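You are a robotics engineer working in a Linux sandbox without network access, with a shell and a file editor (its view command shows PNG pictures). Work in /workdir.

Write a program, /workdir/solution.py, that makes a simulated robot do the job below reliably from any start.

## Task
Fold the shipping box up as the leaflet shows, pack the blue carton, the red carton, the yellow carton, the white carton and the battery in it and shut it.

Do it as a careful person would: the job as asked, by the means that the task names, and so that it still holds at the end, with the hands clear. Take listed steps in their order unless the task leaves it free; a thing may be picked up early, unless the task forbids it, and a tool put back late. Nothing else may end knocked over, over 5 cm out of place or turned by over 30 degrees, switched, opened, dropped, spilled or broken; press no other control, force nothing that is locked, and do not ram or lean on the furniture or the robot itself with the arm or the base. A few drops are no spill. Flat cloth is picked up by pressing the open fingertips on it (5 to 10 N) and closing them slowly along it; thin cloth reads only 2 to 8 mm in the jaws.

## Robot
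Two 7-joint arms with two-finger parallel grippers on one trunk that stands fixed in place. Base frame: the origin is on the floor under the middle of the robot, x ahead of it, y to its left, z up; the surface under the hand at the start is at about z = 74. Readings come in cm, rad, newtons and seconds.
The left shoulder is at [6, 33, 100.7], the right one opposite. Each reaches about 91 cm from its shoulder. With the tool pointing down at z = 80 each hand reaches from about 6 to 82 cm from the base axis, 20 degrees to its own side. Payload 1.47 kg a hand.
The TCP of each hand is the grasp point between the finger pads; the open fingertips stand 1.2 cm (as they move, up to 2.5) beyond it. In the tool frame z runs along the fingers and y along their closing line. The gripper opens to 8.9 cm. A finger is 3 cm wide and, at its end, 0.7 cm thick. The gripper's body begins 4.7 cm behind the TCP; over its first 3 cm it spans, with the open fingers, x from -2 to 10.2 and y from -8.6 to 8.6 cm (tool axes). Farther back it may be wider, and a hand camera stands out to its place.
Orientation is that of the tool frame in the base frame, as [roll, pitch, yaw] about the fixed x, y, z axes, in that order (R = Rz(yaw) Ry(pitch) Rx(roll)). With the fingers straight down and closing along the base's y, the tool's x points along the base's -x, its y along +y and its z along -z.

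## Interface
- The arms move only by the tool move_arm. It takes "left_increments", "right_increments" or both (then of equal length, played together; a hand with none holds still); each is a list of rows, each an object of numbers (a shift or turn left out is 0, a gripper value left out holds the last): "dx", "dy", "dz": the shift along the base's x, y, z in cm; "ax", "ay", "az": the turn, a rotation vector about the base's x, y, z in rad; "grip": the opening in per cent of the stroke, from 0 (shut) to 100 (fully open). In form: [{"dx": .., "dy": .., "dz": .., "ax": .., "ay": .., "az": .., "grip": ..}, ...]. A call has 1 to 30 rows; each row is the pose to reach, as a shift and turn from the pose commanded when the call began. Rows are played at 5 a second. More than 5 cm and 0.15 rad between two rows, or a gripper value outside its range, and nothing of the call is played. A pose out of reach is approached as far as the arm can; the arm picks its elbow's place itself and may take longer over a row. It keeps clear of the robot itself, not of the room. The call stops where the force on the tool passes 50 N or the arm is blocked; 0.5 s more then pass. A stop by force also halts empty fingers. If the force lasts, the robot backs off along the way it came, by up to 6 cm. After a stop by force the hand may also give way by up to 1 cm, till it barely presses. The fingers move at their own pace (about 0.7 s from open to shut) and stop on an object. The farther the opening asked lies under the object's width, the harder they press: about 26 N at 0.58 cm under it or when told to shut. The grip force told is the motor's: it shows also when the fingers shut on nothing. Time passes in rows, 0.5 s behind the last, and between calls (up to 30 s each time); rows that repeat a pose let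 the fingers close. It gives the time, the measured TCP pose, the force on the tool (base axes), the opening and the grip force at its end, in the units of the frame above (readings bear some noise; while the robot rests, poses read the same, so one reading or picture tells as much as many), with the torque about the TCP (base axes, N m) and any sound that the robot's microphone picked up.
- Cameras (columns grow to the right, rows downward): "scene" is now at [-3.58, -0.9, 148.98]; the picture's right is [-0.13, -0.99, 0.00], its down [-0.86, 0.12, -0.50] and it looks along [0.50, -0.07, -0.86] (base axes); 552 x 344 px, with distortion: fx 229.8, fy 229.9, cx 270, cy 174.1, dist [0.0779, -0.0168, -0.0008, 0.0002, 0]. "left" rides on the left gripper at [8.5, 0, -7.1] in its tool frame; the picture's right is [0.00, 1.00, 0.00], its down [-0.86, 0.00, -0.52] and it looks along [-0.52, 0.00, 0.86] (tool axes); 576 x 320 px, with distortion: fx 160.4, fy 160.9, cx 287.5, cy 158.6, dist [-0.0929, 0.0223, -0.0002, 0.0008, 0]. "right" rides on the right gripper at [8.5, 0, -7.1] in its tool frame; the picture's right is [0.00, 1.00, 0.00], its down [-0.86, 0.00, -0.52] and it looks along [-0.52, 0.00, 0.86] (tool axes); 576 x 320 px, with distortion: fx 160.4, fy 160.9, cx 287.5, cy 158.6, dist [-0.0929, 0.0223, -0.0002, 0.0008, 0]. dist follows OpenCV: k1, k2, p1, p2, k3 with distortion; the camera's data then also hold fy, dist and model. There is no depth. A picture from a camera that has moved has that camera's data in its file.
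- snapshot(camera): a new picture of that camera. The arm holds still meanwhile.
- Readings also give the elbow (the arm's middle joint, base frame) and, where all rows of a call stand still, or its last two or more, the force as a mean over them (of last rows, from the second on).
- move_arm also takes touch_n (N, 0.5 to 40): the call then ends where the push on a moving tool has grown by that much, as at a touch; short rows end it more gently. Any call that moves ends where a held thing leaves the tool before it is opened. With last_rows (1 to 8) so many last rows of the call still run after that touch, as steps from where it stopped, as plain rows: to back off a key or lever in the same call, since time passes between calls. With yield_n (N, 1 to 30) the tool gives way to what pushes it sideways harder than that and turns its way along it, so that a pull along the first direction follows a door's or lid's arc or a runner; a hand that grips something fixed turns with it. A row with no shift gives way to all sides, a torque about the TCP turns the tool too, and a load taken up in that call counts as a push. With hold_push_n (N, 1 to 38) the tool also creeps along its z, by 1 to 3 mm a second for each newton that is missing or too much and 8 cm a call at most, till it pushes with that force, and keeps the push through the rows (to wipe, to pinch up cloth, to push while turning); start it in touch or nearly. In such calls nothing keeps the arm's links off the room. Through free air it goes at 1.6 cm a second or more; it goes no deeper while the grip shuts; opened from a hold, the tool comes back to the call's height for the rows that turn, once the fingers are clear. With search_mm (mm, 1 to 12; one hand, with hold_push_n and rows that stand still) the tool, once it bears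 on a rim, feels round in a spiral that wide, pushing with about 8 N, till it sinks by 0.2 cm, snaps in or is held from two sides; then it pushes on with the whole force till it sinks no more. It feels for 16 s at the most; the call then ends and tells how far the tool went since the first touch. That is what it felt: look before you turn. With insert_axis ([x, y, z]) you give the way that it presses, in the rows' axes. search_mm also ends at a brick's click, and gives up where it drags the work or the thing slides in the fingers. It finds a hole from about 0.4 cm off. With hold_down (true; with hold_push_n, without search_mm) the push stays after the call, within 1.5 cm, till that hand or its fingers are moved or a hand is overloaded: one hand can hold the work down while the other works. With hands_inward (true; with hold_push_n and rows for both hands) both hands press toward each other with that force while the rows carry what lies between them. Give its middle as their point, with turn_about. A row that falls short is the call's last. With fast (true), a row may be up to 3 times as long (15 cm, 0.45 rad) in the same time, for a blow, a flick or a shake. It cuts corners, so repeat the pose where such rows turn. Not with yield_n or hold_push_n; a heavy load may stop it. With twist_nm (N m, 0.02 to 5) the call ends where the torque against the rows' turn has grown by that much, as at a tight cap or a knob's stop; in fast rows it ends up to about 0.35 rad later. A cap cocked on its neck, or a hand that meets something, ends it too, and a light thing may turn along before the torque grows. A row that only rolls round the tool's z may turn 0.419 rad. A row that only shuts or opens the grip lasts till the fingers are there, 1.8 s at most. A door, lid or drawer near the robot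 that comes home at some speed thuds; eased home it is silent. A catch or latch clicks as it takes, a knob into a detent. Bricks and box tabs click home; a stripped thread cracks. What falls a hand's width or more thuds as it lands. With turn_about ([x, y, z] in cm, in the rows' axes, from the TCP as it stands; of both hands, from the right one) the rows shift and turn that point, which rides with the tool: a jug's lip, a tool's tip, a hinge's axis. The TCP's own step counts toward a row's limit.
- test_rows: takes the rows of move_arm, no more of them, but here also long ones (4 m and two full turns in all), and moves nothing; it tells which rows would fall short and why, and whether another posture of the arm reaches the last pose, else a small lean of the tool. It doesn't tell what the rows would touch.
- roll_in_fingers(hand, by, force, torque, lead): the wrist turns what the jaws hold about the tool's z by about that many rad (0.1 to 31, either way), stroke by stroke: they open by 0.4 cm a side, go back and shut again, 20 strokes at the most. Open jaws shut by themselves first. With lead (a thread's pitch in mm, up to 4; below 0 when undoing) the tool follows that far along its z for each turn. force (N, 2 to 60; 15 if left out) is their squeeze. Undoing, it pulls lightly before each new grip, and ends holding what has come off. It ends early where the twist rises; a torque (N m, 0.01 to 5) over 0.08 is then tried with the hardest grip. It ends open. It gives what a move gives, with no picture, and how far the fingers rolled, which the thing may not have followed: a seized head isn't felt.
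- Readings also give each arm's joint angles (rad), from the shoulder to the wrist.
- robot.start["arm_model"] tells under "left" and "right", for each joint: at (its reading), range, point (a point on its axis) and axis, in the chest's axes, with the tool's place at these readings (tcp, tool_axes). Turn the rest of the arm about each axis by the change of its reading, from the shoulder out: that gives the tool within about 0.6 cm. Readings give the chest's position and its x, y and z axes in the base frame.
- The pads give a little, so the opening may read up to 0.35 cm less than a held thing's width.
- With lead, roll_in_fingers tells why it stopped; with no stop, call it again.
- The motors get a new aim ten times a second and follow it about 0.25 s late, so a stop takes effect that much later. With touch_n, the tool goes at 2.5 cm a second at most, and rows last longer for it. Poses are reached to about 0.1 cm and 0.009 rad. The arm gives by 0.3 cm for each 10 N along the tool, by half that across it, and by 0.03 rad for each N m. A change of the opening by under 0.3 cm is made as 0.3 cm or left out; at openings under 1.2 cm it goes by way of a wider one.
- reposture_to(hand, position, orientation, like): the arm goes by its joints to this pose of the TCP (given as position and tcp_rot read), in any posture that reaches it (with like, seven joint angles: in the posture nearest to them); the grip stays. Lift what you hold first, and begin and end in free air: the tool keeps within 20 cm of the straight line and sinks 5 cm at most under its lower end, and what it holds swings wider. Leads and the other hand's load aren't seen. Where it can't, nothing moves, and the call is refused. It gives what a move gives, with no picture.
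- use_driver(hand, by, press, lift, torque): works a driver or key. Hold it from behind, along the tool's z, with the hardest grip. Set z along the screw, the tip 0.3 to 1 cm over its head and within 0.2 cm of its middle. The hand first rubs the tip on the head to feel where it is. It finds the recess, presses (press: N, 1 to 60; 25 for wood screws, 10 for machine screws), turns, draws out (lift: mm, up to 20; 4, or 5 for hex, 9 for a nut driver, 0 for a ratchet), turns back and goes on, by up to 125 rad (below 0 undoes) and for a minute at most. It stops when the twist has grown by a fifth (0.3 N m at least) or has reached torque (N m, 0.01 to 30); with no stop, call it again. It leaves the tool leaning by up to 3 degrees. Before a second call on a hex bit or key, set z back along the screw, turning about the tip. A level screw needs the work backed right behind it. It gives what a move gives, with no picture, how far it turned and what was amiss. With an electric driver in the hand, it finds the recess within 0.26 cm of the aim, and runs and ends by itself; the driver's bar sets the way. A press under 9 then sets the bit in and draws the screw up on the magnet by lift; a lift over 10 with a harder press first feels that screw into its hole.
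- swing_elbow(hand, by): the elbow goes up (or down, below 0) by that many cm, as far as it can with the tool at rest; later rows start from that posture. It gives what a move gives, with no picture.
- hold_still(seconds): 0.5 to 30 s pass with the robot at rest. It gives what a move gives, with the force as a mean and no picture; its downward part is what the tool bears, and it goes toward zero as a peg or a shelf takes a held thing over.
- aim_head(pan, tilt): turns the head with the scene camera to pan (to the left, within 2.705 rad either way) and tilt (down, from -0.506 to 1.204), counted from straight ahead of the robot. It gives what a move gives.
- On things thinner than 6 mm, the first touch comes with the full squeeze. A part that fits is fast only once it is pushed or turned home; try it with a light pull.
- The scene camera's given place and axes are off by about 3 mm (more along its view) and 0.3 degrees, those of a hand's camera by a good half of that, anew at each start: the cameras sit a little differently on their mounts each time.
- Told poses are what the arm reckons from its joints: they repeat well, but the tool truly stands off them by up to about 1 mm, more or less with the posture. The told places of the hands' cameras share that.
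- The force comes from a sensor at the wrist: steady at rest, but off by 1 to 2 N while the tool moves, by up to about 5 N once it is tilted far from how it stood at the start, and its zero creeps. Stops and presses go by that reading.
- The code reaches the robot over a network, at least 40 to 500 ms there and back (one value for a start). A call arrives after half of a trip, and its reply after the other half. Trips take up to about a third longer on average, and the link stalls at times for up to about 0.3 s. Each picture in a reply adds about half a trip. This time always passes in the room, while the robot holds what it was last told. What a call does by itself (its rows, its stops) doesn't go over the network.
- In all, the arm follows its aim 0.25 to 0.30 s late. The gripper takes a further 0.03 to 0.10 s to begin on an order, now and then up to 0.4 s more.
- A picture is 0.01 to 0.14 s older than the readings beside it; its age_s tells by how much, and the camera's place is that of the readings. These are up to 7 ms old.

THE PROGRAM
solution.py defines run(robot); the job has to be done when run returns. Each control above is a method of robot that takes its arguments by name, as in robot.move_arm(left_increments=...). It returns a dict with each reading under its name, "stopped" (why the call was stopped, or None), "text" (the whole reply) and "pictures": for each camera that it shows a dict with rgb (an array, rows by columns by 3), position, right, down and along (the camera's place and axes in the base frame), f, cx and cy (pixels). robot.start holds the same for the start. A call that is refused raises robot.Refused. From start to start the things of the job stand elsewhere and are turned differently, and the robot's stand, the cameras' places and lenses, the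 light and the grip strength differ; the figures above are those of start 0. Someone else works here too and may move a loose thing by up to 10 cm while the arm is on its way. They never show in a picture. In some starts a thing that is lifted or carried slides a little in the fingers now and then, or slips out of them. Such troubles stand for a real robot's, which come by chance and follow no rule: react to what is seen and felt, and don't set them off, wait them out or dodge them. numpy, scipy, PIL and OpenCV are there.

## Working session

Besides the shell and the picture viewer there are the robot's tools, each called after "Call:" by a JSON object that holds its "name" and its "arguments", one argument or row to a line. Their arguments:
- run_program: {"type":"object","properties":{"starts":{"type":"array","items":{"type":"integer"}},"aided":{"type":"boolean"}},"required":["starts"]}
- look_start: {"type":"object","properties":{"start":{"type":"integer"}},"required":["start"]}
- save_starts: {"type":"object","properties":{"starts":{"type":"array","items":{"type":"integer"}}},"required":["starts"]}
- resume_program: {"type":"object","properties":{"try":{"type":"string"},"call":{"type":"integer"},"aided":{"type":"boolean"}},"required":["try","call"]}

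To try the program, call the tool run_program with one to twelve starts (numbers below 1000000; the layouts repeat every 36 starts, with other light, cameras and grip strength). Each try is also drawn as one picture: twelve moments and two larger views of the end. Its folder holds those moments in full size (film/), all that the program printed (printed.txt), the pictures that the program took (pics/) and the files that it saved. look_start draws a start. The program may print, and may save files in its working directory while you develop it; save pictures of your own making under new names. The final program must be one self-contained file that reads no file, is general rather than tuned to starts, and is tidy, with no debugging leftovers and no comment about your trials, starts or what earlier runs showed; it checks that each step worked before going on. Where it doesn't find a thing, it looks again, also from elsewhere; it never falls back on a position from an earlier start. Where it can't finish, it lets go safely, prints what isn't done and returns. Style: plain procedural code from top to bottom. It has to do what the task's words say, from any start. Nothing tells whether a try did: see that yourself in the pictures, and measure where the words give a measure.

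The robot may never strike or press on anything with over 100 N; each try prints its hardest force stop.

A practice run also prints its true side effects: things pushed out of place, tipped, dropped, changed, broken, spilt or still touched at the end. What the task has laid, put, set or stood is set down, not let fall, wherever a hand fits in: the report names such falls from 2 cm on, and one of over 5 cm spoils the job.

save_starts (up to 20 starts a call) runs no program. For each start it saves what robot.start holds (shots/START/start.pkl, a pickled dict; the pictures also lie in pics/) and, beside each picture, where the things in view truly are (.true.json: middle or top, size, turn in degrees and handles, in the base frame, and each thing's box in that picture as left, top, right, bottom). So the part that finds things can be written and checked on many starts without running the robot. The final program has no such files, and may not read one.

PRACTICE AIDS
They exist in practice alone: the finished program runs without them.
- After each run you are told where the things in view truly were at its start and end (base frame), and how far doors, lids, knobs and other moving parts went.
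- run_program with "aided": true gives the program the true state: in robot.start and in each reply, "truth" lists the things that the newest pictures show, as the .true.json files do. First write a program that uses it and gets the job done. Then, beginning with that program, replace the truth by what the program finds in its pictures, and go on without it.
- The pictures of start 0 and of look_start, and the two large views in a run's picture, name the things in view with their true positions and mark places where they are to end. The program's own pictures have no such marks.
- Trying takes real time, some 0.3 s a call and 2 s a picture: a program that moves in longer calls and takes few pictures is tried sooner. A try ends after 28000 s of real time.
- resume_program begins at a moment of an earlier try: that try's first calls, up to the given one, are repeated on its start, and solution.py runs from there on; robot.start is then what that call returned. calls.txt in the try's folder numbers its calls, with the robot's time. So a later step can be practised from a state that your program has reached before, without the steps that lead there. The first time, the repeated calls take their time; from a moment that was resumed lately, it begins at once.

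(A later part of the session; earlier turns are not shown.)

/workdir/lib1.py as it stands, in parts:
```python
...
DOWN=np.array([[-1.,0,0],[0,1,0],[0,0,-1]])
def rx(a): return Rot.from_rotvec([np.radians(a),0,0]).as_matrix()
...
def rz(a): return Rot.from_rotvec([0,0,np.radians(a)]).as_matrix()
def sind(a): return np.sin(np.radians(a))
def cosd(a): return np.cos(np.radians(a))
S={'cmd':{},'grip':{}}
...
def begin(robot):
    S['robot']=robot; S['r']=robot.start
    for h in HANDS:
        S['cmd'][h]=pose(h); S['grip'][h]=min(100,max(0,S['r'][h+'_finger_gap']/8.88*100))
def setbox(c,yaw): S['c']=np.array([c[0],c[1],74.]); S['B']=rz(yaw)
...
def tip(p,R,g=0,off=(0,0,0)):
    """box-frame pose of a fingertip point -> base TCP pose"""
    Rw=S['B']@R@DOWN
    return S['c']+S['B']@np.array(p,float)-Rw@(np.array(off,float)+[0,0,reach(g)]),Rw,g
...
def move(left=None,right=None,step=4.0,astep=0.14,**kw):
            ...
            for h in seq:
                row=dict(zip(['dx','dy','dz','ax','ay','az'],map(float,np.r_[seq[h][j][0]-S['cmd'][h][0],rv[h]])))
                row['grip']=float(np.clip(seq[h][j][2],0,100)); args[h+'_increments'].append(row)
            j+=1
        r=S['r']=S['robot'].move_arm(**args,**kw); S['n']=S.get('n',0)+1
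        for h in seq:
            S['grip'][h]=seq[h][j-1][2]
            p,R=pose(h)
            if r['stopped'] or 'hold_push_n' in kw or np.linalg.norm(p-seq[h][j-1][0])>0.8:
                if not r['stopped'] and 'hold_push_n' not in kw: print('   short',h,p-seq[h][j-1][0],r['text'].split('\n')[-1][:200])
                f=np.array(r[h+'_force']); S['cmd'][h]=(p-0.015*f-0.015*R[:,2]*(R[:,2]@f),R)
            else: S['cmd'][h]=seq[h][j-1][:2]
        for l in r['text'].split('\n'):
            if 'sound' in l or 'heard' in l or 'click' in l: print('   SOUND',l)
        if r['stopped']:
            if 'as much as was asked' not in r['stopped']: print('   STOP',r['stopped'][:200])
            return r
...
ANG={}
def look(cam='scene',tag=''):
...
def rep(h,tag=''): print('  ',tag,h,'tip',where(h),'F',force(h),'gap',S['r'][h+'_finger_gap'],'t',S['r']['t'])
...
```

Call:
{"name": "run_program", "arguments": {
  "starts": [0],
  "aided": true
}}

```text
start 0: the program ran to its end; ended at 97 s after 62 calls; force stops 0; side effects: order box is still touched; picture: runs/012_start0/film.png
truly, at the start (base frame, cm): shipping box middle [49.6, -0.7, 74.1], turned -110.0 degrees; carton middle [34.0, -27.5, 75.0], turned 50.0 degrees; shipping box inside top [49.8, -0.8, 74.3], turned -110.0 degrees; carton middle [34.1, 25.7, 75.0], turned 94.0 degrees; carton middle [39.5, -17.0, 74.9], turned -122.0 degrees; carton middle [69.1, 29.6, 75.0], turned 41.0 degrees; battery middle [63.7, 18.6, 74.8], turned -58.0 degrees; shipping box left front ear middle [44.4, 13.5, 74.1], turned to -0.0 degrees (shut 90.0, open 0.0); shipping box left side middle [53.6, 10.2, 74.1], turned to 0.0 degrees (shut 90.0, open 0.0); polish bottle middle [39.2, 37.0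, 78.4], turned -90.0 degrees; shipping box right side middle [45.7, -11.6, 74.1], turned to 0.0 degrees (shut 90.0, open 0.0); shipping box right front ear middle [36.5, -8.3, 74.1], turned to -0.0 degrees (shut 90.0, open 0.0); shipping box right back ear middle [54.6, -14.8, 74.1], turned to 0.0 degrees (shut 90.0, open 0.0); shipping box left back ear middle [62.5, 6.9, 74.1], turned to 0.0 degrees (shut 90.0, open 0.0); duster middle [54.8, 41.1, 76.0], its own corners [[48.4, 48.3, 76.8], [53.5, 40.3, 74.1], [51.8, 35.9, 75.9], [60.0, 49.0, 74.1]], 26% lying open; shipping box front wall middle [40.6, 2.6, 74.1], turned to -0.0 degrees (shut 90.0, open 0.0)
truly, at the end (base frame, cm): shipping box middle [50.1, -0.5, 74.1], turned -110.0 degrees; carton middle [34.0, -27.5, 75.0], turned 50.0 degrees; shipping box inside top [50.3, -0.6, 74.3], turned -110.0 degrees; carton middle [34.1, 25.7, 75.0], turned 94.0 degrees; carton middle [39.5, -17.0, 74.9], turned -122.0 degrees; carton middle [69.1, 29.6, 75.0], turned 41.0 degrees; battery middle [63.7, 18.6, 74.8], turned -58.0 degrees; shipping box right side middle [46.8, -9.7, 76.5], turned to 75.5 degrees (shut 90.0, open 0.0); shipping box left side middle [54.1, 10.3, 74.2], turned to 0.1 degrees (shut 90.0, open 0.0); shipping box back wall middle [59.1, -3.8, 74.1], turned to 0.1 degrees (shut 90.0, open 0.0); shipping box front wall middle [41.1, 2.7, 74.2], turned to 0.0 degrees (shut 90.0, open 0.0); shipping box right front ear middle [37.5, -6.7, 76.4], turned to -7.0 degrees (shut 90.0, open 0.0); shipping box right back ear middle [55.6, -13.3, 76.4], turned to -7.1 degrees (shut 90.0, open 0.0); shipping box wall top middle [38.5, 3.7, 74.2], turned to -0.0 degrees (shut 90.0, open 0.0); shipping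 box left back ear middle [63.0, 7.1, 74.2], turned to 0.1 degrees (shut 90.0, open 0.0); shipping box left front ear middle [44.9, 13.7, 74.2], turned to 0.0 degrees (shut 90.0, open 0.0)
truly, parts that move: shipping box left front ear turns from 90 (shut) to 0 (open) degrees: -0 at the start, -0 to -0 on the way, 0 at the end; shipping box left side turns from 90 (shut) to 0 (open) degrees: 0 at the start, 0 to 0.1 on the way, 0.1 at the end; shipping box right side turns from 90 (shut) to 0 (open) degrees: 0 at the start, 0 to 143.6 on the way, 75.5 at the end; shipping box right front ear turns from 90 (shut) to 0 (open) degrees: -0 at the start, -18.1 to -0 on the way, -7 at the end; shipping box right back ear turns from 90 (shut) to 0 (open) degrees: 0 at the start, -18.1 to 0.1 on the way, -7.1 at the end; shipping box left back ear turns from 90 (shut) to 0 (open) degrees: 0 at the start, 0 to 0.1 on the way, 0.1 at the end; shipping box front wall turns from 90 (shut) to 0 (open) degrees: -0 at the start, -0 to -0 on the way, 0 at the end; shipping box back wall turns from 90 (shut) to 0 (open) degrees: -0 at the start, -0 to 0.1 on the way, 0.1 at the end
3 ] [-4.97  4.89 18.3 ]
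  [right] : box[49.9, -0.6, 74.1] -20 tilt 0 rs=20 ls=0 bw=0 rbe=0 fw=0 rfe=0 wt=-0 lbe=0 lfe=0
40 [  0.13 -12.97   2.53] [ -0.01 -11.39   1.5 ] [-4.85  5.15 18.2 ]
  [right] : box[49.9, -0.6, 74.1] -20 tilt 0 rs=29 ls=0 bw=0 fw=0 rbe=0 rfe=0 wt=-0 lbe=0 lfe=0
50 [  0.13 -12.45   3.31] [  0.35 -11.47   4.2 ] [-4.38  5.01 18.  ]
  [right] : box[49.9, -0.6, 74.1] -20 tilt 0 rs=40 ls=0 bw=0 fw=0 rbe=0 rfe=0 wt=-0 lbe=0 lfe=0
60 [  0.14 -11.88   3.84] [ -0.78 -13.05   9.  ] [-4.26  5.26 18.  ]
  [right] : box[49.9, -0.6, 74.1] -20 tilt 0 rs=49 ls=0 bw=0 fw=0 rbe=0 rfe=0 wt=-0 lbe=0 lfe=0
  [right] released: box[49.9, -0.6, 74.1] -20 tilt 0 rs=21 ls=0 bw=0 fw=0 rfe=0 rbe=0 wt=-0 lbe=0 lfe=0
   75 right tip [  0.02 -10.77   3.62] F [ 0.54 -3.53 -0.7 ] gap 0.0 t 41.2
  [right] held: box[50.0, -0.5, 74.1] -20 tilt 0 rs=72 ls=0 bw=0 fw=0 rfe=0 rbe=0 wt=-0 lbe=0 lfe=0
  [right] released: box[50.0, -0.5, 74.1] -20 tilt 0 rs=27 ls=0 bw=0 fw=0 rfe=0 rbe=0 wt=-0 lbe=0 lfe=0
   90 right tip [-0.07 -9.72  3.92] F [ 0.04 -2.75 -1.5 ] gap 0.0 t 47.4
  [right] held: box[50.1, -0.5, 74.1] -20 tilt 0 rs=86 ls=0 bw=0 fw=0 rfe=0 rbe=0 wt=-0 lbe=0 lfe=0
  [right] released: box[50.1, -0.5, 74.1] -20 tilt 0 rs=26 ls=0 bw=0 fw=0 rfe=0 rbe=0 wt=-0 lbe=0 lfe=0
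   105 right tip [-0.03 -8.71  3.95] F [ 0.21 -3.22 -1.1 ] gap 0.0 t 53.6
  [right] held: box[50.1, -0.5, 74.1] -20 tilt 0 rs=99 ls=0 bw=0 rfe=0 fw=0 rbe=0 wt=-0 lbe=0 lfe=0
  [right] released: box[50.1, -0.5, 74.1] -20 tilt 0 rs=27 ls=0 bw=0 fw=0 rfe=0 rbe=0 wt=-0 lbe=0 lfe=0
   120 right tip [-0.01 -7.78  3.72] F [-0.77 -3.15 -0.3 ] gap 0.0 t 59.7
  [right] held: box[50.1, -0.5, 74.1] -20 tilt 0 rs=112 ls=0 bw=0 rfe=0 fw=0 rbe=0 wt=-0 lbe=0 lfe=0
  [right] released: box[50.1, -0.5, 74.1] -20 tilt 0 rs=31 ls=0 bw=0 fw=0 rfe=0 rbe=0 wt=-0 lbe=0 lfe=0
   140 right tip [-0.01 -6.61  3.13] F [-0.3  -1.81  1.1 ] gap 0.0 t 65.9
  [right] held: box[50.1, -0.5, 74.1] -20 tilt 0 rs=130 ls=0 bw=0 rfe=0 fw=0 rbe=0 wt=-0 lbe=0 lfe=0
  [right] released: box[50.1, -0.5, 74.1] -20 tilt 0 rs=67 ls=0 bw=0 fw=0 rfe=0 rbe=0 wt=-0 lbe=0 lfe=0
   160 right tip [ 0.03 -5.97  2.44] F [-2.08 -8.31 12.3 ] gap 0.0 t 72.1
  [right] held: box[50.1, -0.5, 74.1] -20 tilt 0 rs=144 ls=0 rfe=-18 rbe=-18 bw=0 fw=0 wt=-0 lbe=0 lfe=0
  [right] released: box[50.1, -0.5, 74.1] -20 tilt 0 rs=76 ls=0 bw=0 fw=0 rfe=-7 rbe=-7 wt=-0 lbe=0 lfe=0
  [right] later: box[50.1, -0.5, 74.1] -20 tilt 0 rs=76 ls=0 bw=0 fw=0 rfe=-7 rbe=-7 wt=-0 lbe=0 lfe=0
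```

```bash
cd /workdir; cat runs/012_start0/printed.txt | cut -c1-80 | head -32
```

```text
  touch right [  0.01 -14.61   0.09] [-0.47 -0.17  3.1 ]
   short left [ 0.05 -0.05  0.97] head pan, tilt: [-0.134, 1.044]
    left tip [0.07 0.97 0.43] F [-7.62  3.4  19.1 ] gap 0.0 t 10.2
    right tip [  0.02 -11.56   0.57] F [0.85 0.31 2.6 ] gap 6.29 t 11.1
-14.1 [ -0.07 -14.13   0.1 ] [ 0.22 -0.03  0.1 ] [-7.24  3.22 18.9 ]
-13.8 [ -0.01 -14.     0.09] [ 0.3  -2.87  0.9 ] [-7.02  3.19 18.9 ]
-13.6 [ -0.   -13.96   0.09] [-0.52 -5.3   2.6 ] [-6.92  3.23 18.9 ]
-13.4 [  0.   -13.95   0.1 ] [-0.62 -7.36  4.  ] [-7.02  3.19 18.7 ]
-13.3 [  0.01 -13.92   0.09] [-0.89 -8.95  4.7 ] [-6.61  3.24 18.6 ]
-13.2 [  0.01 -13.9    0.09] [-1.26 -9.4   5.4 ] [-6.58  3.46 18.6 ]
-13.1 [  0.01 -13.85   0.09] [ -1.35 -10.92   5.5 ] [-6.23  3.37 18.3 ]
5 [  0.03 -13.8    0.26] [ 0.48 -9.51 -0.1 ] [-5.93  4.01 18.7 ]
  [right] : box[49.8, -0.7, 74.1] -20 tilt 0 rs=2 ls=0 rbe=0 rfe=0 bw=0 fw=0 wt=
10 [  0.08 -13.74   0.65] [ 0.01 -9.68 -0.4 ] [-5.66  4.43 18.5 ]
  [right] : box[49.8, -0.7, 74.1] -20 tilt 0 rs=6 ls=0 rbe=0 bw=0 rfe=0 fw=0 wt=
15 [  0.09 -13.65   0.96] [ 1.27 -9.33 -1.3 ] [-5.11  4.1  18.2 ]
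  [right] : box[49.8, -0.7, 74.1] -20 tilt 0 rs=10 ls=0 rbe=0 bw=0 rfe=0 fw=0 wt
20 [  0.1  -13.57   1.26] [ 0.41 -9.32 -1.4 ] [-5.12  4.42 18.4 ]
  [right] : box[49.9, -0.7, 74.1] -20 tilt 0 rs=14 ls=0 bw=0 rbe=0 rfe=0 fw=0 wt
25 [  0.09 -13.46   1.6 ] [ 2.68 -8.82 -1.5 ] [-5.03  4.77 18.4 ]
  [right] : box[49.9, -0.7, 74.1] -20 tilt 0 rs=18 ls=0 bw=0 rbe=0 fw=0 rfe=0 wt
30 [  0.11 -13.33   1.8 ] [  0.3  -11.06  -0.3 ] [-4.97  4.89 18.3 ]
  [right] : box[49.9, -0.6, 74.1] -20 tilt 0 rs=20 ls=0 bw=0 rbe=0 fw=0 rfe=0 wt
40 [  0.13 -12.97   2.53] [ -0.01 -11.39   1.5 ] [-4.85  5.15 18.2 ]
  [right] : box[49.9, -0.6, 74.1] -20 tilt 0 rs=29 ls=0 bw=0 fw=0 rbe=0 rfe=0 wt
50 [  0.13 -12.45   3.31] [  0.35 -11.47   4.2 ] [-4.38  5.01 18.  ]
  [right] : box[49.9, -0.6, 74.1] -20 tilt 0 rs=40 ls=0 bw=0 fw=0 rbe=0 rfe=0 wt
60 [  0.14 -11.88   3.84] [ -0.78 -13.05   9.  ] [-4.26  5.26 18.  ]
  [right] : box[49.9, -0.6, 74.1] -20 tilt 0 rs=49 ls=0 bw=0 fw=0 rbe=0 rfe=0 wt
  [right] released: box[49.9, -0.6, 74.1] -20 tilt 0 rs=21 ls=0 bw=0 fw=0 rfe=0 
   75 right tip [  0.02 -10.77   3.62] F [ 0.54 -3.53 -0.7 ] gap 0.0 t 41.2
  [right] held: box[50.0, -0.5, 74.1] -20 tilt 0 rs=72 ls=0 bw=0 fw=0 rfe=0 rbe=
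```

```bash
cd /workdir; sed -n 28,36p runs/012_start0/calls.txt; sed -i 's/np.linalg.norm(p-seq\[h\]\[j-1\]\[0\])>0.8/np.linalg.norm(p-seq[h][j-1][0])>0.6+0.1*np.linalg.norm(r[h+"_force"])/' lib1.py; cat lib1.py > solution.py; cat >> solution.py <<'E'
def run(robot):
    begin(robot); setbox((49.9,-0.6),-20)
    RR=rx(35)
    move(right=tip((0,-17,4),RR,0))
    move(right=tip((0,-16,0.8),RR,0))
    move(right=tip((0,-13.5,0.8),RR,0),step=0.5); look('right'); rep('right')
    def at(a,r=3.8): return tip((0,-9.15-r*cosd(a)-0.5*sind(a),max(0.6,0.15+r*sind(a)-0.5*cosd(a))),rx(35),0)
    move(right=[tip((0,-12.5,1.2),RR,0),tip((0,-11.5,2.5),RR,0)],step=0.5); look('right'); rep('right')
    for amax in (75,90,105,120,130,140):
        move(right=[at(a) for a in np.linspace(60,amax,8)]); rep('right',amax); look('right','held'); 
        for a in (amax-15,amax-30):
            move(right=at(a),step=0.5); rep('right',a); look('right','back')
        move(right=tip((0,-15,3.5),RR,0),step=0.7); look('right','released')
        move(right=[tip((0,-15,1.5),RR,0),tip((0,-12.5,1.5),RR,0)],step=0.7)
    move(right=tip((0,-15,3.5),RR,0),step=0.7); look('right','released')
    robot.hold_still(seconds=20); look('right','later')
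E
```

```text
28 29.4 s snapshot
29 31.0 s move_arm
30 31.2 s snapshot
31 32.9 s move_arm
32 33.1 s snapshot
33 36.0 s move_arm
34 36.2 s snapshot
35 37.5 s move_arm
36 38.5 s move_arm
```

Call:
{"name": "resume_program", "arguments": {
  "try": "012_start0",
  "call": 33,
  "aided": true
}}

```text
start 0: the program ran to its end; ended at 131 s after 64 calls; force stops 0; side effects: order box is still touched; picture: runs/013_start0/film.png
truly, at the start (base frame, cm): shipping box middle [49.6, -0.7, 74.1], turned -110.0 degrees; carton middle [34.0, -27.5, 75.0], turned 50.0 degrees; shipping box inside top [49.8, -0.8, 74.3], turned -110.0 degrees; carton middle [34.1, 25.7, 75.0], turned 94.0 degrees; carton middle [39.5, -17.0, 74.9], turned -122.0 degrees; carton middle [69.1, 29.6, 75.0], turned 41.0 degrees; battery middle [63.7, 18.6, 74.8], turned -58.0 degrees; shipping box left front ear middle [44.4, 13.5, 74.1], turned to -0.0 degrees (shut 90.0, open 0.0); shipping box left side middle [53.6, 10.2, 74.1], turned to 0.0 degrees (shut 90.0, open 0.0); polish bottle middle [39.2, 37.0, 78.4], turned -90.0 degrees; shipping box right side middle [45.7, -11.6, 74.1], turned to 0.0 degrees (shut 90.0, open 0.0); shipping box right front ear middle [36.5, -8.3, 74.1], turned to -0.0 degrees (shut 90.0, open 0.0); shipping box right back ear middle [54.6, -14.8, 74.1], turned to 0.0 degrees (shut 90.0, open 0.0); shipping box left back ear middle [62.5, 6.9, 74.1], turned to 0.0 degrees (shut 90.0, open 0.0); duster middle [54.8, 41.1, 76.0], its own corners [[48.4, 48.3, 76.8], [53.5, 40.3, 74.1], [51.8, 35.9, 75.9], [60.0, 49.0, 74.1]], 26% lying open; shipping box front wall middle [40.6, 2.6, 74.1], turned to -0.0 degrees (shut 90.0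, open 0.0)
truly, at the end (base frame, cm): shipping box middle [50.2, -0.5, 74.1], turned -110.0 degrees; carton middle [34.0, -27.5, 75.0], turned 50.0 degrees; shipping box inside top [50.4, -0.6, 74.3], turned -110.0 degrees; carton middle [34.1, 25.7, 75.0], turned 94.0 degrees; carton middle [39.5, -17.0, 74.9], turned -122.0 degrees; carton middle [69.1, 29.6, 75.0], turned 41.0 degrees; battery middle [63.7, 18.6, 74.8], turned -58.0 degrees; shipping box right side middle [46.8, -9.9, 76.4], turned to 70.0 degrees (shut 90.0, open 0.0); shipping box left side middle [54.2, 10.4, 74.2], turned to 0.1 degrees (shut 90.0, open 0.0); shipping box back wall middle [59.2, -3.8, 74.1], turned to 0.1 degrees (shut 90.0, open 0.0); shipping box front wall middle [41.2, 2.8, 74.2], turned to 0.0 degrees (shut 90.0, open 0.0); shipping box right back ear middle [55.8, -13.1, 76.4], turned to 0.0 degrees (shut 90.0, open 0.0); shipping box right front ear middle [37.7, -6.6, 76.4], turned to 0.0 degrees (shut 90.0, open 0.0); shipping box wall top middle [38.6, 3.7, 74.2], turned to -0.0 degrees (shut 90.0, open 0.0); shipping box left back ear middle [63.1, 7.1, 74.2], turned to 0.1 degrees (shut 90.0, open 0.0); shipping box left front ear middle [45.0, 13.7, 74.2], turned to 0.0 degrees (shut 90.0, open 0.0)
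truly, parts that move: shipping box left front ear turns from 90 (shut) to 0 (open) degrees: -0 at the start, -0 to -0 on the way, 0 at the end; shipping box left side turns from 90 (shut) to 0 (open) degrees: 0 at the start, 0 to 0.1 on the way, 0.1 at the end; shipping box right side turns from 90 (shut) to 0 (open) degrees: 0 at the start, 0 to 132.7 on the way, 70 at the end; shipping box right front ear turns from 90 (shut) to 0 (open) degrees: -0 at the start, -0 to -0 on the way, 0 at the end; shipping box right back ear turns from 90 (shut) to 0 (open) degrees: 0 at the start, 0 to 0.1 on the way, 0 at the end; shipping box left back ear turns from 90 (shut) to 0 (open) degrees: 0 at the start, 0 to 0.1 on the way, 0.1 at the end; shipping box front wall turns from 90 (shut) to 0 (open) degrees: -0 at the start, -0 to -0 on the way, 0 at the end; shipping box back wall turns from 90 (shut) to 0 (open) degrees: -0 at the start, -0 to 0.1 on the way, 0.1 at the end
 -1.4   0.6 ] gap 0.0 t 68.2
  [right] back: box[50.2, -0.4, 74.1] -20 tilt 0 rs=87 ls=0 bw=0 fw=0 rbe=0 rfe=0 wt=-0 lbe=0 lfe=0
   75 right tip [  0.04 -10.65   3.65] F [-0.61 -0.97 -1.2 ] gap 0.0 t 69.9
  [right] back: box[50.2, -0.4, 74.1] -20 tilt 0 rs=74 ls=0 bw=0 fw=0 rfe=0 rbe=0 wt=-0 lbe=0 lfe=0
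  [right] released: box[50.2, -0.4, 74.1] -20 tilt 0 rs=50 ls=0 bw=0 fw=0 rbe=0 rfe=0 wt=-0 lbe=0 lfe=0
   120 right tip [ 0.13 -7.77  3.67] F [-0.3  -2.98  0.5 ] gap 0.0 t 77.2
  [right] held: box[50.2, -0.4, 74.1] -20 tilt 0 rs=114 ls=0 bw=0 rbe=0 fw=0 rfe=0 wt=-0 lbe=0 lfe=0
   105 right tip [ 0.11 -8.69  3.97] F [ 0.68 -1.56  0.8 ] gap 0.0 t 78.9
  [right] back: box[50.2, -0.4, 74.1] -20 tilt 0 rs=100 ls=0 bw=0 fw=0 rbe=0 rfe=0 wt=-0 lbe=0 lfe=0
   90 right tip [ 0.08 -9.64  3.94] F [-0.2  -0.92  0.4 ] gap 0.0 t 80.5
  [right] back: box[50.2, -0.4, 74.1] -20 tilt 0 rs=88 ls=0 bw=0 fw=0 rbe=0 rfe=0 wt=-0 lbe=0 lfe=0
  [right] released: box[50.2, -0.4, 74.1] -20 tilt 0 rs=58 ls=0 bw=0 fw=0 rbe=0 rfe=0 wt=-0 lbe=0 lfe=0
   130 right tip [ 0.09 -7.16  3.42] F [-1.37 -3.26  0.2 ] gap 0.0 t 88.1
  [right] held: box[50.2, -0.5, 74.1] -20 tilt 0 rs=123 ls=0 bw=0 rbe=0 fw=0 rfe=0 wt=-0 lbe=0 lfe=0
   115 right tip [ 0.12 -8.01  3.84] F [ 0.22 -1.2   1.5 ] gap 0.0 t 89.7
  [right] back: box[50.2, -0.5, 74.1] -20 tilt 0 rs=110 ls=0 bw=0 fw=0 rbe=0 rfe=0 wt=-0 lbe=0 lfe=0
   100 right tip [ 0.08 -9.06  3.92] F [ 0.15 -1.01  0.3 ] gap 0.0 t 91.5
  [right] back: box[50.2, -0.5, 74.1] -20 tilt 0 rs=96 ls=0 bw=0 fw=0 rbe=0 rfe=0 wt=-0 lbe=0 lfe=0
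  [right] released: box[50.2, -0.5, 74.1] -20 tilt 0 rs=64 ls=0 bw=0 fw=0 rbe=0 rfe=0 wt=-0 lbe=0 lfe=0
   140 right tip [ 0.09 -6.61  2.98] F [-0.12 -2.6   1.1 ] gap 0.0 t 99.2
  [right] held: box[50.2, -0.5, 74.1] -20 tilt 0 rs=133 ls=0 bw=0 rbe=0 rfe=0 fw=0 wt=-0 lbe=0 lfe=0
   125 right tip [ 0.11 -7.41  3.59] F [ 0.99 -1.55  0.  ] gap 0.0 t 100.9
  [right] back: box[50.2, -0.5, 74.1] -20 tilt 0 rs=119 ls=0 bw=0 rbe=0 fw=0 rfe=0 wt=-0 lbe=0 lfe=0
   110 right tip [ 0.12 -8.3   3.93] F [ 0.15 -0.69 -0.1 ] gap 0.0 t 102.6
  [right] back: box[50.2, -0.5, 74.1] -20 tilt 0 rs=106 ls=0 bw=0 fw=0 rbe=0 rfe=0 wt=-0 lbe=0 lfe=0
  [right] released: box[50.2, -0.5, 74.1] -20 tilt 0 rs=70 ls=0 bw=0 fw=0 rbe=0 rfe=0 wt=-0 lbe=0 lfe=0
  [right] released: box[50.2, -0.5, 74.1] -20 tilt 0 rs=70 ls=0 bw=0 fw=0 rbe=0 rfe=0 wt=-0 lbe=0 lfe=0
  [right] later: box[50.2, -0.5, 74.1] -20 tilt 0 rs=70 ls=0 bw=0 fw=0 rbe=0 rfe=0 wt=-0 lbe=0 lfe=0
```

```bash
cd /workdir; cat runs/013*/printed.txt | cut -c1-80 | head -30
```

```text
  [right] : box[49.9, -0.6, 74.1] -20 tilt 0 rs=21 ls=0 bw=0 fw=0 rbe=0 rfe=0 wt
    right tip [  0.04 -13.89   0.8 ] F [-1.17 -8.19  2.6 ] gap 0.0 t 40.4
  [right] : box[50.3, -0.3, 74.1] -20 tilt 0 rs=52 ls=0 bw=0 fw=0 rbe=0 rfe=0 wt
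    right tip [  0.32 -11.99   2.73] F [ -0.06 -11.83   9.  ] gap 0.0 t 42.9
   75 right tip [  0.18 -10.85   3.55] F [ 1.6  -2.93 -2.3 ] gap 0.0 t 45.8
  [right] held: box[50.2, -0.3, 74.1] -20 tilt 0 rs=69 ls=0 bw=0 fw=0 rbe=0 rfe=
   60 right tip [  0.14 -11.51   3.19] F [ 1.23 -2.21  0.1 ] gap 0.0 t 47.5
  [right] back: box[50.2, -0.3, 74.1] -20 tilt 0 rs=59 ls=0 bw=0 fw=0 rbe=0 rfe=
   45 right tip [  0.11 -12.28   2.52] F [ 0.32 -2.33  1.2 ] gap 0.0 t 49.2
  [right] back: box[50.2, -0.3, 74.1] -20 tilt 0 rs=48 ls=0 bw=0 fw=0 rbe=0 rfe=
  [right] released: box[50.2, -0.4, 74.1] -20 tilt 0 rs=34 ls=0 bw=0 fw=0 rbe=0 
   90 right tip [ 0.07 -9.71  3.91] F [-0.39 -3.02 -1.7 ] gap 0.0 t 56.1
  [right] held: box[50.2, -0.4, 74.1] -20 tilt 0 rs=86 ls=0 bw=0 fw=0 rbe=0 rfe=
   75 right tip [  0.08 -10.69   3.7 ] F [-0.12 -1.43 -0.2 ] gap 0.0 t 57.8
  [right] back: box[50.2, -0.4, 74.1] -20 tilt 0 rs=73 ls=0 bw=0 fw=0 rbe=0 rfe=
   60 right tip [  0.08 -11.46   3.18] F [ 0.17 -0.47 -0.8 ] gap 0.0 t 59.4
  [right] back: box[50.2, -0.4, 74.1] -20 tilt 0 rs=61 ls=0 bw=0 fw=0 rbe=0 rfe=
  [right] released: box[50.2, -0.4, 74.1] -20 tilt 0 rs=43 ls=0 bw=0 fw=0 rbe=0 
   105 right tip [ 0.09 -8.76  3.98] F [-0.08 -3.01 -1.2 ] gap 0.0 t 66.5
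  [right] held: box[50.2, -0.4, 74.1] -20 tilt 0 rs=99 ls=0 bw=0 fw=0 rbe=0 rfe=
   90 right tip [ 0.12 -9.63  3.96] F [ 0.83 -1.4   0.6 ] gap 0.0 t 68.2
  [right] back: box[50.2, -0.4, 74.1] -20 tilt 0 rs=87 ls=0 bw=0 fw=0 rbe=0 rfe=
   75 right tip [  0.04 -10.65   3.65] F [-0.61 -0.97 -1.2 ] gap 0.0 t 69.9
  [right] back: box[50.2, -0.4, 74.1] -20 tilt 0 rs=74 ls=0 bw=0 fw=0 rfe=0 rbe=
  [right] released: box[50.2, -0.4, 74.1] -20 tilt 0 rs=50 ls=0 bw=0 fw=0 rbe=0 
   120 right tip [ 0.13 -7.77  3.67] F [-0.3  -2.98  0.5 ] gap 0.0 t 77.2
  [right] held: box[50.2, -0.4, 74.1] -20 tilt 0 rs=114 ls=0 bw=0 rbe=0 fw=0 rfe
   105 right tip [ 0.11 -8.69  3.97] F [ 0.68 -1.56  0.8 ] gap 0.0 t 78.9
  [right] back: box[50.2, -0.4, 74.1] -20 tilt 0 rs=100 ls=0 bw=0 fw=0 rbe=0 rfe
   90 right tip [ 0.08 -9.64  3.94] F [-0.2  -0.92  0.4 ] gap 0.0 t 80.5
```

```bash
cd /workdir; tail -3 runs/013*/calls.txt; cat lib1.py > solution.py; cat >> solution.py <<'E'
def run(robot):
    begin(robot); setbox((50.2,-0.5),-20)
    RR=rx(25)
    def at(a,r=3.8): return tip((0,-9.15-r*cosd(a)-0.5*sind(a),max(0.3,0.15+r*sind(a)-0.5*cosd(a))),RR,0)
    def cyc(amax,hold,tag,n=1):
        move(right=tip((0,-13,3.5),RR,0))
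        for k in range(n):
            move(right=[at(a) for a in np.linspace(70,amax,8)])
            if k<n-1: move(right=[at(a) for a in np.linspace(amax,70,4)])
        rep('right',amax); look('right','held')
        if hold: S['r']=robot.hold_still(seconds=hold); rep('right','after')
        move(right=[at(a) for a in np.linspace(amax,100,4)]+[tip((0,-14,4),RR,0)]); look('right','released '+tag)
    cyc(138,25,'long')
    cyc(138,0,'rep',5)
    move(left=tip((0,1,3),rx(-40)));move(left=tip((0,5,3),rx(-40)));move(left=tip((0,5,-0.2),rx(-40)),step=0.5)
    for a in (150,160,170,180,190): cyc(a,0,str(a))
    robot.snapshot(camera='scene')
E
cat > tools/p.sh <<'E'
#!/bin/bash
d=$(ls -d /workdir/runs/*/ | tail -1); cut -c1-${1:-120} $d/printed.txt
E
chmod +x tools/p.sh
```

```text
95 110.1 s snapshot
96 130.9 s hold_still
97 131.1 s snapshot
```

Call:
{"name": "resume_program", "arguments": {
  "try": "013_start0",
  "call": 97,
  "aided": true
}}

```text
start 0: the program ran to its end; ended at 220 s after 48 calls; force stops 1, the hardest at 50 N; side effects: order box is still touched; picture: runs/014_start0/film.png
truly, at the start (base frame, cm): shipping box middle [49.6, -0.7, 74.1], turned -110.0 degrees; carton middle [34.0, -27.5, 75.0], turned 50.0 degrees; shipping box inside top [49.8, -0.8, 74.3], turned -110.0 degrees; carton middle [34.1, 25.7, 75.0], turned 94.0 degrees; carton middle [39.5, -17.0, 74.9], turned -122.0 degrees; carton middle [69.1, 29.6, 75.0], turned 41.0 degrees; battery middle [63.7, 18.6, 74.8], turned -58.0 degrees; shipping box left front ear middle [44.4, 13.5, 74.1], turned to -0.0 degrees (shut 90.0, open 0.0); shipping box left side middle [53.6, 10.2, 74.1], turned to 0.0 degrees (shut 90.0, open 0.0); polish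 bottle middle [39.2, 37.0, 78.4], turned -90.0 degrees; shipping box right side middle [45.7, -11.6, 74.1], turned to 0.0 degrees (shut 90.0, open 0.0); shipping box right front ear middle [36.5, -8.3, 74.1], turned to -0.0 degrees (shut 90.0, open 0.0); shipping box right back ear middle [54.6, -14.8, 74.1], turned to 0.0 degrees (shut 90.0, open 0.0); shipping box left back ear middle [62.5, 6.9, 74.1], turned to 0.0 degrees (shut 90.0, open 0.0); duster middle [54.8, 41.1, 76.0], its own corners [[48.4, 48.3, 76.8], [53.5, 40.3, 74.1], [51.8, 35.9, 75.9], [60.0, 49.0, 74.1]], 26% lying open; shipping box front wall middle [40.6, 2.6, 74.1], turned to -0.0 degrees (shut 90.0, open 0.0)
truly, at the end (base frame, cm): shipping box middle [50.7, 0.3, 74.1], turned -110.0 degrees; carton middle [34.0, -27.5, 75.0], turned 50.0 degrees; shipping box inside top [50.9, 0.2, 74.3], turned -110.0 degrees; carton middle [34.1, 25.7, 75.0], turned 94.0 degrees; carton middle [39.5, -17.0, 74.9], turned -122.0 degrees; shipping box left side middle [54.6, 11.2, 74.2], turned to 0.3 degrees (shut 90.0, open 0.0); shipping box right side middle [47.7, -8.3, 76.6], turned to 91.4 degrees (shut 90.0, open 0.0); shipping box right front ear middle [38.5, -6.9, 76.6], turned to -38.0 degrees (shut 90.0, open 0.0); shipping box right back ear middle [55.5, -12.9, 76.6], turned to -38.0 degrees (shut 90.0, open 0.0); shipping box left back ear middle [63.6, 7.9, 74.2], turned to 0.1 degrees (shut 90.0, open 0.0); shipping box back wall middle [59.7, -2.9, 74.2], turned to 0.0 degrees (shut 90.0, open 0.0); shipping box front wall middle [41.7, 3.5, 74.2], turned to 0.2 degrees (shut 90.0, open 0.0); shipping box left front ear middle [45.4, 14.4, 74.2], turned to 0.1 degrees (shut 90.0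, open 0.0); shipping box wall top middle [39.1, 4.4, 74.2], turned to -0.1 degrees (shut 90.0, open 0.0); shipping box inner wall middle [36.6, 5.3, 74.2], turned to -0.0 degrees (shut 90.0, open 0.0); shipping box lid middle [68.3, -6.0, 74.2], turned to -0.0 degrees (shut 90.0, open 0.0)
truly, parts that move: shipping box left front ear turns from 90 (shut) to 0 (open) degrees: -0 at the start, -0 to 0.2 on the way, 0.1 at the end; shipping box left side turns from 90 (shut) to 0 (open) degrees: 0 at the start, 0 to 0.3 on the way, 0.3 at the end; shipping box right side turns from 90 (shut) to 0 (open) degrees: 0 at the start, 0 to 160.9 on the way, 91.4 at the end; shipping box right front ear turns from 90 (shut) to 0 (open) degrees: -0 at the start, -77.6 to -0 on the way, -38 at the end; shipping box right back ear turns from 90 (shut) to 0 (open) degrees: 0 at the start, -77.6 to 0.1 on the way, -38 at the end; shipping box left back ear turns from 90 (shut) to 0 (open) degrees: 0 at the start, 0 to 0.1 on the way, 0.1 at the end; shipping box front wall turns from 90 (shut) to 0 (open) degrees: -0 at the start, -0 to 0.2 on the way, 0.2 at the end; shipping box back wall turns from 90 (shut) to 0 (open) degrees: 0.1 at the start, 0 to 0.1 on the way, 0 at the end
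   138 right tip [ 0.05 -6.76  3.1 ] F [ 0.64 -2.64  1.  ] gap 0.0 t 134.8
  [right] held: box[50.2, -0.5, 74.1] -20 tilt 0 rs=134 ls=0 bw=0 rbe=-0 fw=0 rfe=0 wt=-0 lbe=0 lfe=0 iw=-0
   after right tip [ 0.03 -6.75  3.09] F [ 0.91 -2.22  1.2 ] gap 0.0 t 160.8
  [right] released long: box[50.2, -0.5, 74.1] -20 tilt 0 rs=80 ls=0 bw=0 fw=0 rbe=-0 rfe=-0 wt=-0 lbe=0 lfe=-0 iw=-0
   138 right tip [ 0.07 -6.74  3.04] F [ 0.91 -3.08  0.  ] gap 0.0 t 182.3
  [right] held: box[50.2, -0.5, 74.1] -20 tilt 0 rs=134 ls=0 rbe=-0 bw=0 fw=0 rfe=-0 wt=-0 lbe=0 lfe=-0 iw=-0
  [right] released rep: box[50.2, -0.5, 74.1] -20 tilt 0 rs=80 ls=0 bw=0 fw=0 rbe=-0 rfe=-0 wt=-0 lbe=0 lfe=-0 iw=-0
   short left [-0.51 -0.01 -1.04] head pan, tilt: [-0.134, 1.044]
   150 right tip [ 0.06 -6.4   2.68] F [-0.36 -7.79  6.4 ] gap 0.0 t 192.5
  [right] held: box[50.1, -0.5, 74.1] -20 tilt 0 rs=141 ls=0 rbe=-12 rfe=-12 lbe=0 lfe=0 bw=0 fw=0 wt=-0 iw=-0
  [right] released 150: box[50.1, -0.5, 74.1] -20 tilt 0 ls=0 rs=82 lbe=0 lfe=0 rbe=-2 bw=0 rfe=-2 fw=0 wt=-0 iw=-0
   STOP stopped in row 8 (left hand): the force on the tool passed its limit at 50 N (the readings are from after the stop); the commanded pose is now the measured one
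   160 right tip [ 0.22 -6.09  2.81] F [ 0.03 -2.12  3.5 ] gap 0.0 t 198.8
  [right] held: box[50.4, -0.1, 74.1] -20 tilt 0 rs=138 ls=0 rbe=-9 rfe=-9 lbe=0 bw=0 lfe=0 fw=0 wt=-0 iw=-0
  [right] released 160: box[50.4, -0.1, 74.1] -20 tilt 0 ls=0 rs=82 lbe=0 bw=0 lfe=0 rbe=-1 fw=0 rfe=-1 wt=-0 iw=-0
   170 right tip [ 0.15 -5.7   2.13] F [ -3.29 -11.42  21.5 ] gap 0.0 t 204.7
  [right] held: box[50.6, 0.2, 74.1] -20 tilt 0 rs=147 ls=0 rbe=-28 rfe=-28 lbe=0 bw=0 lfe=0 fw=0 wt=-0 iw=-0
  [right] released 170: box[50.6, 0.1, 74.1] -20 tilt 0 ls=0 rs=85 lbe=0 bw=0 lfe=0 fw=0 rfe=-16 rbe=-16 wt=-0 iw=-0
   180 right tip [ 0.14 -5.48  1.75] F [ -4.42 -10.66  26.8 ] gap 0.0 t 210.7
  [right] held: box[50.7, 0.3, 74.1] -20 tilt 0 rs=155 ls=0 rbe=-56 rfe=-56 lbe=0 bw=0 fw=0 lfe=0 wt=-0 iw=-0
  [right] released 180: box[50.7, 0.3, 74.1] -20 tilt 0 ls=0 rs=88 rfe=-34 rbe=-34 lbe=0 bw=0 fw=0 lfe=0 wt=-0 iw=-0
   190 right tip [ 0.07 -5.42  1.24] F [ -4.85 -10.07  24.6 ] gap 0.0 t 216.6
  [right] held: box[50.7, 0.3, 74.1] -20 tilt 0 rs=161 ls=0 rfe=-78 rbe=-78 lbe=0 bw=0 fw=0 lfe=0 wt=-0 iw=-0
  [right] released 190: box[50.7, 0.3, 74.1] -20 tilt 0 ls=0 rs=91 rfe=-38 rbe=-38 lbe=0 bw=0 fw=0 lfe=0 wt=-0 iw=-0
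```

```bash
cd /workdir; cat lib1.py > solution.py; cat >> solution.py <<'E'
def run(robot):
    begin(robot); setbox((50.2,-0.5),-20)
    RR=rx(30)
    def at(a,r=3.8): return tip((0,-9.15-r*cosd(a)-0.5*sind(a),max(0.3,0.15+r*sind(a)-0.5*cosd(a))),RR,0)
    def cyc(amax,hold,tag,n=1):
        move(right=tip((0,-13,3.5),RR,0))
        move(right=[at(a) for a in np.linspace(70,amax,8)])
        while hold>0: S['r']=robot.hold_still(seconds=min(hold,30)); hold-=30
        move(right=[at(a) for a in np.linspace(amax,100,4)]+[tip((0,-14,4),RR,0)]); look('right','released '+tag); print(ANG['right side'],S['r']['t'])
    for t in (3,5,10,20,30,60,90): cyc(138,t,str(t))
    for k in range(3): robot.hold_still(seconds=30); look('right','rest'); print(ANG['right side'])
E
```

```text
(no output)
```

Call:
{"name": "resume_program", "arguments": {
  "try": "013_start0",
  "call": 97,
  "aided": true
}}

```text
start 0: the program ran to its end; ended at 490 s after 44 calls; force stops 0; side effects: order box is still touched; picture: runs/015_start0/film.png
truly, at the start (base frame, cm): shipping box middle [49.6, -0.7, 74.1], turned -110.0 degrees; carton middle [34.0, -27.5, 75.0], turned 50.0 degrees; shipping box inside top [49.8, -0.8, 74.3], turned -110.0 degrees; carton middle [34.1, 25.7, 75.0], turned 94.0 degrees; carton middle [39.5, -17.0, 74.9], turned -122.0 degrees; carton middle [69.1, 29.6, 75.0], turned 41.0 degrees; battery middle [63.7, 18.6, 74.8], turned -58.0 degrees; shipping box left front ear middle [44.4, 13.5, 74.1], turned to -0.0 degrees (shut 90.0, open 0.0); shipping box left side middle [53.6, 10.2, 74.1], turned to 0.0 degrees (shut 90.0, open 0.0); polish bottle middle [39.2, 37.0, 78.4], turned -90.0 degrees; shipping box right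 side middle [45.7, -11.6, 74.1], turned to 0.0 degrees (shut 90.0, open 0.0); shipping box right front ear middle [36.5, -8.3, 74.1], turned to -0.0 degrees (shut 90.0, open 0.0); shipping box right back ear middle [54.6, -14.8, 74.1], turned to 0.0 degrees (shut 90.0, open 0.0); shipping box left back ear middle [62.5, 6.9, 74.1], turned to 0.0 degrees (shut 90.0, open 0.0); duster middle [54.8, 41.1, 76.0], its own corners [[48.4, 48.3, 76.8], [53.5, 40.3, 74.1], [51.8, 35.9, 75.9], [60.0, 49.0, 74.1]], 26% lying open; shipping box front wall middle [40.6, 2.6, 74.1], turned to -0.0 degrees (shut 90.0, open 0.0)
truly, at the end (base frame, cm): shipping box middle [50.1, -0.6, 74.1], turned -110.0 degrees; carton middle [34.0, -27.5, 75.0], turned 50.0 degrees; shipping box inside top [50.3, -0.6, 74.3], turned -110.0 degrees; carton middle [34.1, 25.7, 75.0], turned 94.0 degrees; carton middle [39.5, -17.0, 74.9], turned -122.0 degrees; battery middle [63.7, 18.6, 74.8], turned -58.0 degrees; shipping box right side middle [46.9, -9.6, 76.5], turned to 79.6 degrees (shut 90.0, open 0.0); shipping box left side middle [54.1, 10.3, 74.2], turned to 0.1 degrees (shut 90.0, open 0.0); shipping box back wall middle [59.1, -3.8, 74.1], turned to 0.1 degrees (shut 90.0, open 0.0); shipping box front wall middle [41.1, 2.7, 74.2], turned to 0.0 degrees (shut 90.0, open 0.0); shipping box right back ear middle [55.8, -12.8, 76.5], turned to -0.1 degrees (shut 90.0, open 0.0); shipping box right front ear middle [37.7, -6.2, 76.5], turned to -0.0 degrees (shut 90.0, open 0.0); shipping box wall top middle [38.6, 3.7, 74.2], turned to -0.0 degrees (shut 90.0, open 0.0); shipping box left back ear middle [63.0, 7.0, 74.2], turned to 0.1 degrees (shut 90.0, open 0.0); shipping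 box left front ear middle [44.9, 13.6, 74.2], turned to -0.0 degrees (shut 90.0, open 0.0); shipping box inner wall middle [36.0, 4.6, 74.2], turned to -0.0 degrees (shut 90.0, open 0.0)
truly, parts that move: shipping box left front ear turns from 90 (shut) to 0 (open) degrees: -0 at the start, -0 to -0 on the way, -0 at the end; shipping box left side turns from 90 (shut) to 0 (open) degrees: 0 at the start, 0 to 0.1 on the way, 0.1 at the end; shipping box right side turns from 90 (shut) to 0 (open) degrees: 0 at the start, 0 to 134 on the way, 79.6 at the end; shipping box right front ear turns from 90 (shut) to 0 (open) degrees: -0 at the start, -0 to -0 on the way, -0 at the end; shipping box right back ear turns from 90 (shut) to 0 (open) degrees: 0 at the start, -0.1 to 0 on the way, -0.1 at the end; shipping box left back ear turns from 90 (shut) to 0 (open) degrees: 0 at the start, 0 to 0.1 on the way, 0.1 at the end; shipping box front wall turns from 90 (shut) to 0 (open) degrees: -0 at the start, -0 to -0 on the way, 0 at the end; shipping box back wall turns from 90 (shut) to 0 (open) degrees: 0.1 at the start, 0.1 to 0.1 on the way, 0.1 at the end
  [right] released 3: box[50.2, -0.5, 74.1] -20 tilt 0 rs=78 ls=0 bw=0 fw=0 rbe=-0 rfe=0 wt=-0 lbe=0 lfe=0 iw=-0
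77.6 140.6
  [right] released 5: box[50.2, -0.5, 74.1] -20 tilt 0 rs=79 ls=0 bw=0 fw=0 rbe=-0 rfe=0 wt=-0 lbe=0 lfe=0 iw=-0
78.8 152.1
  [right] released 10: box[50.2, -0.5, 74.1] -20 tilt 0 rs=79 ls=0 bw=0 fw=0 rbe=-0 rfe=0 wt=-0 lbe=0 lfe=-0 iw=-0
79.3 168.7
  [right] released 20: box[50.2, -0.5, 74.1] -20 tilt 0 rs=79 ls=0 bw=0 fw=0 rbe=-0 rfe=0 wt=-0 lbe=0 lfe=-0 iw=-0
79.4 195.1
  [right] released 30: box[50.2, -0.5, 74.1] -20 tilt 0 rs=79 ls=0 bw=0 fw=0 rbe=-0 rfe=0 wt=-0 lbe=0 lfe=-0 iw=-0
79.4 231.5
  [right] released 60: box[50.2, -0.5, 74.1] -20 tilt 0 rs=80 ls=0 bw=0 fw=0 rbe=-0 rfe=-0 wt=-0 lbe=0 lfe=-0 iw=-0
79.6 298.6
  [right] released 90: box[50.2, -0.5, 74.1] -20 tilt 0 rs=80 ls=0 bw=0 fw=0 rbe=-0 rfe=0 wt=-0 lbe=0 lfe=-0 iw=-0
79.6 396.4
  [right] rest: box[50.2, -0.5, 74.1] -20 tilt 0 rs=80 ls=0 bw=0 fw=0 rbe=-0 rfe=-0 wt=-0 lbe=0 lfe=-0 iw=-0
79.6
  [right] rest: box[50.2, -0.6, 74.1] -20 tilt 0 rs=80 ls=0 bw=0 fw=0 rbe=-0 rfe=-0 wt=-0 lbe=0 lfe=-0 iw=-0
79.6
  [right] rest: box[50.1, -0.6, 74.1] -20 tilt 0 rs=80 ls=0 bw=0 fw=0 rbe=-0 rfe=-0 wt=-0 lbe=0 lfe=-0 iw=-0
79.6
```

```bash
cd /workdir; cat lib1.py > solution.py; cat >> solution.py <<'E'
def run(robot):
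    begin(robot); setbox((50,0),0)
    import json
    # right hand hangs down; left camera looks at it from the side
    RL=rx(-75)@rz(90)
    al=RL@DOWN@np.array([-0.52,0,0.854]); print(al)
    move(right=(np.array([48,-8,96.]),DOWN,100),left=(np.array([48,30,104.]),rz(90)@DOWN,100))
    RL=rx(-58.7)@rz(-90)
    move(left=(np.array([48,30,104.]),DOWN,100))
    move(left=(np.array([48,24,104.]),rz(-45)@DOWN,100))
    move(left=(np.array([48,20,104.]),rx(-40)@rz(-80)@DOWN,100))
    move(left=(np.array([48,6,104.]),RL@DOWN,100)); print(S['r']['text'])
    for yaw in (0,-90):
        for g in (100,50,0):
            move(right=(np.array([48,-8,91.]),rz(yaw)@DOWN,g)) if yaw==0 else move(right=(np.array([48,-14,91.]),rz(yaw)@DOWN,g))
            r=S['r']=robot.hold_still(seconds=1); robot.snapshot(camera='left'); print(json.dumps([r['right_position'],r['right_tcp_rot'],r['right_joint angles']]))
        if yaw==0: move(right=(np.array([48,-14,91.]),DOWN,0))
    robot.snapshot(camera='scene')
E
```

```text
(no output)
```

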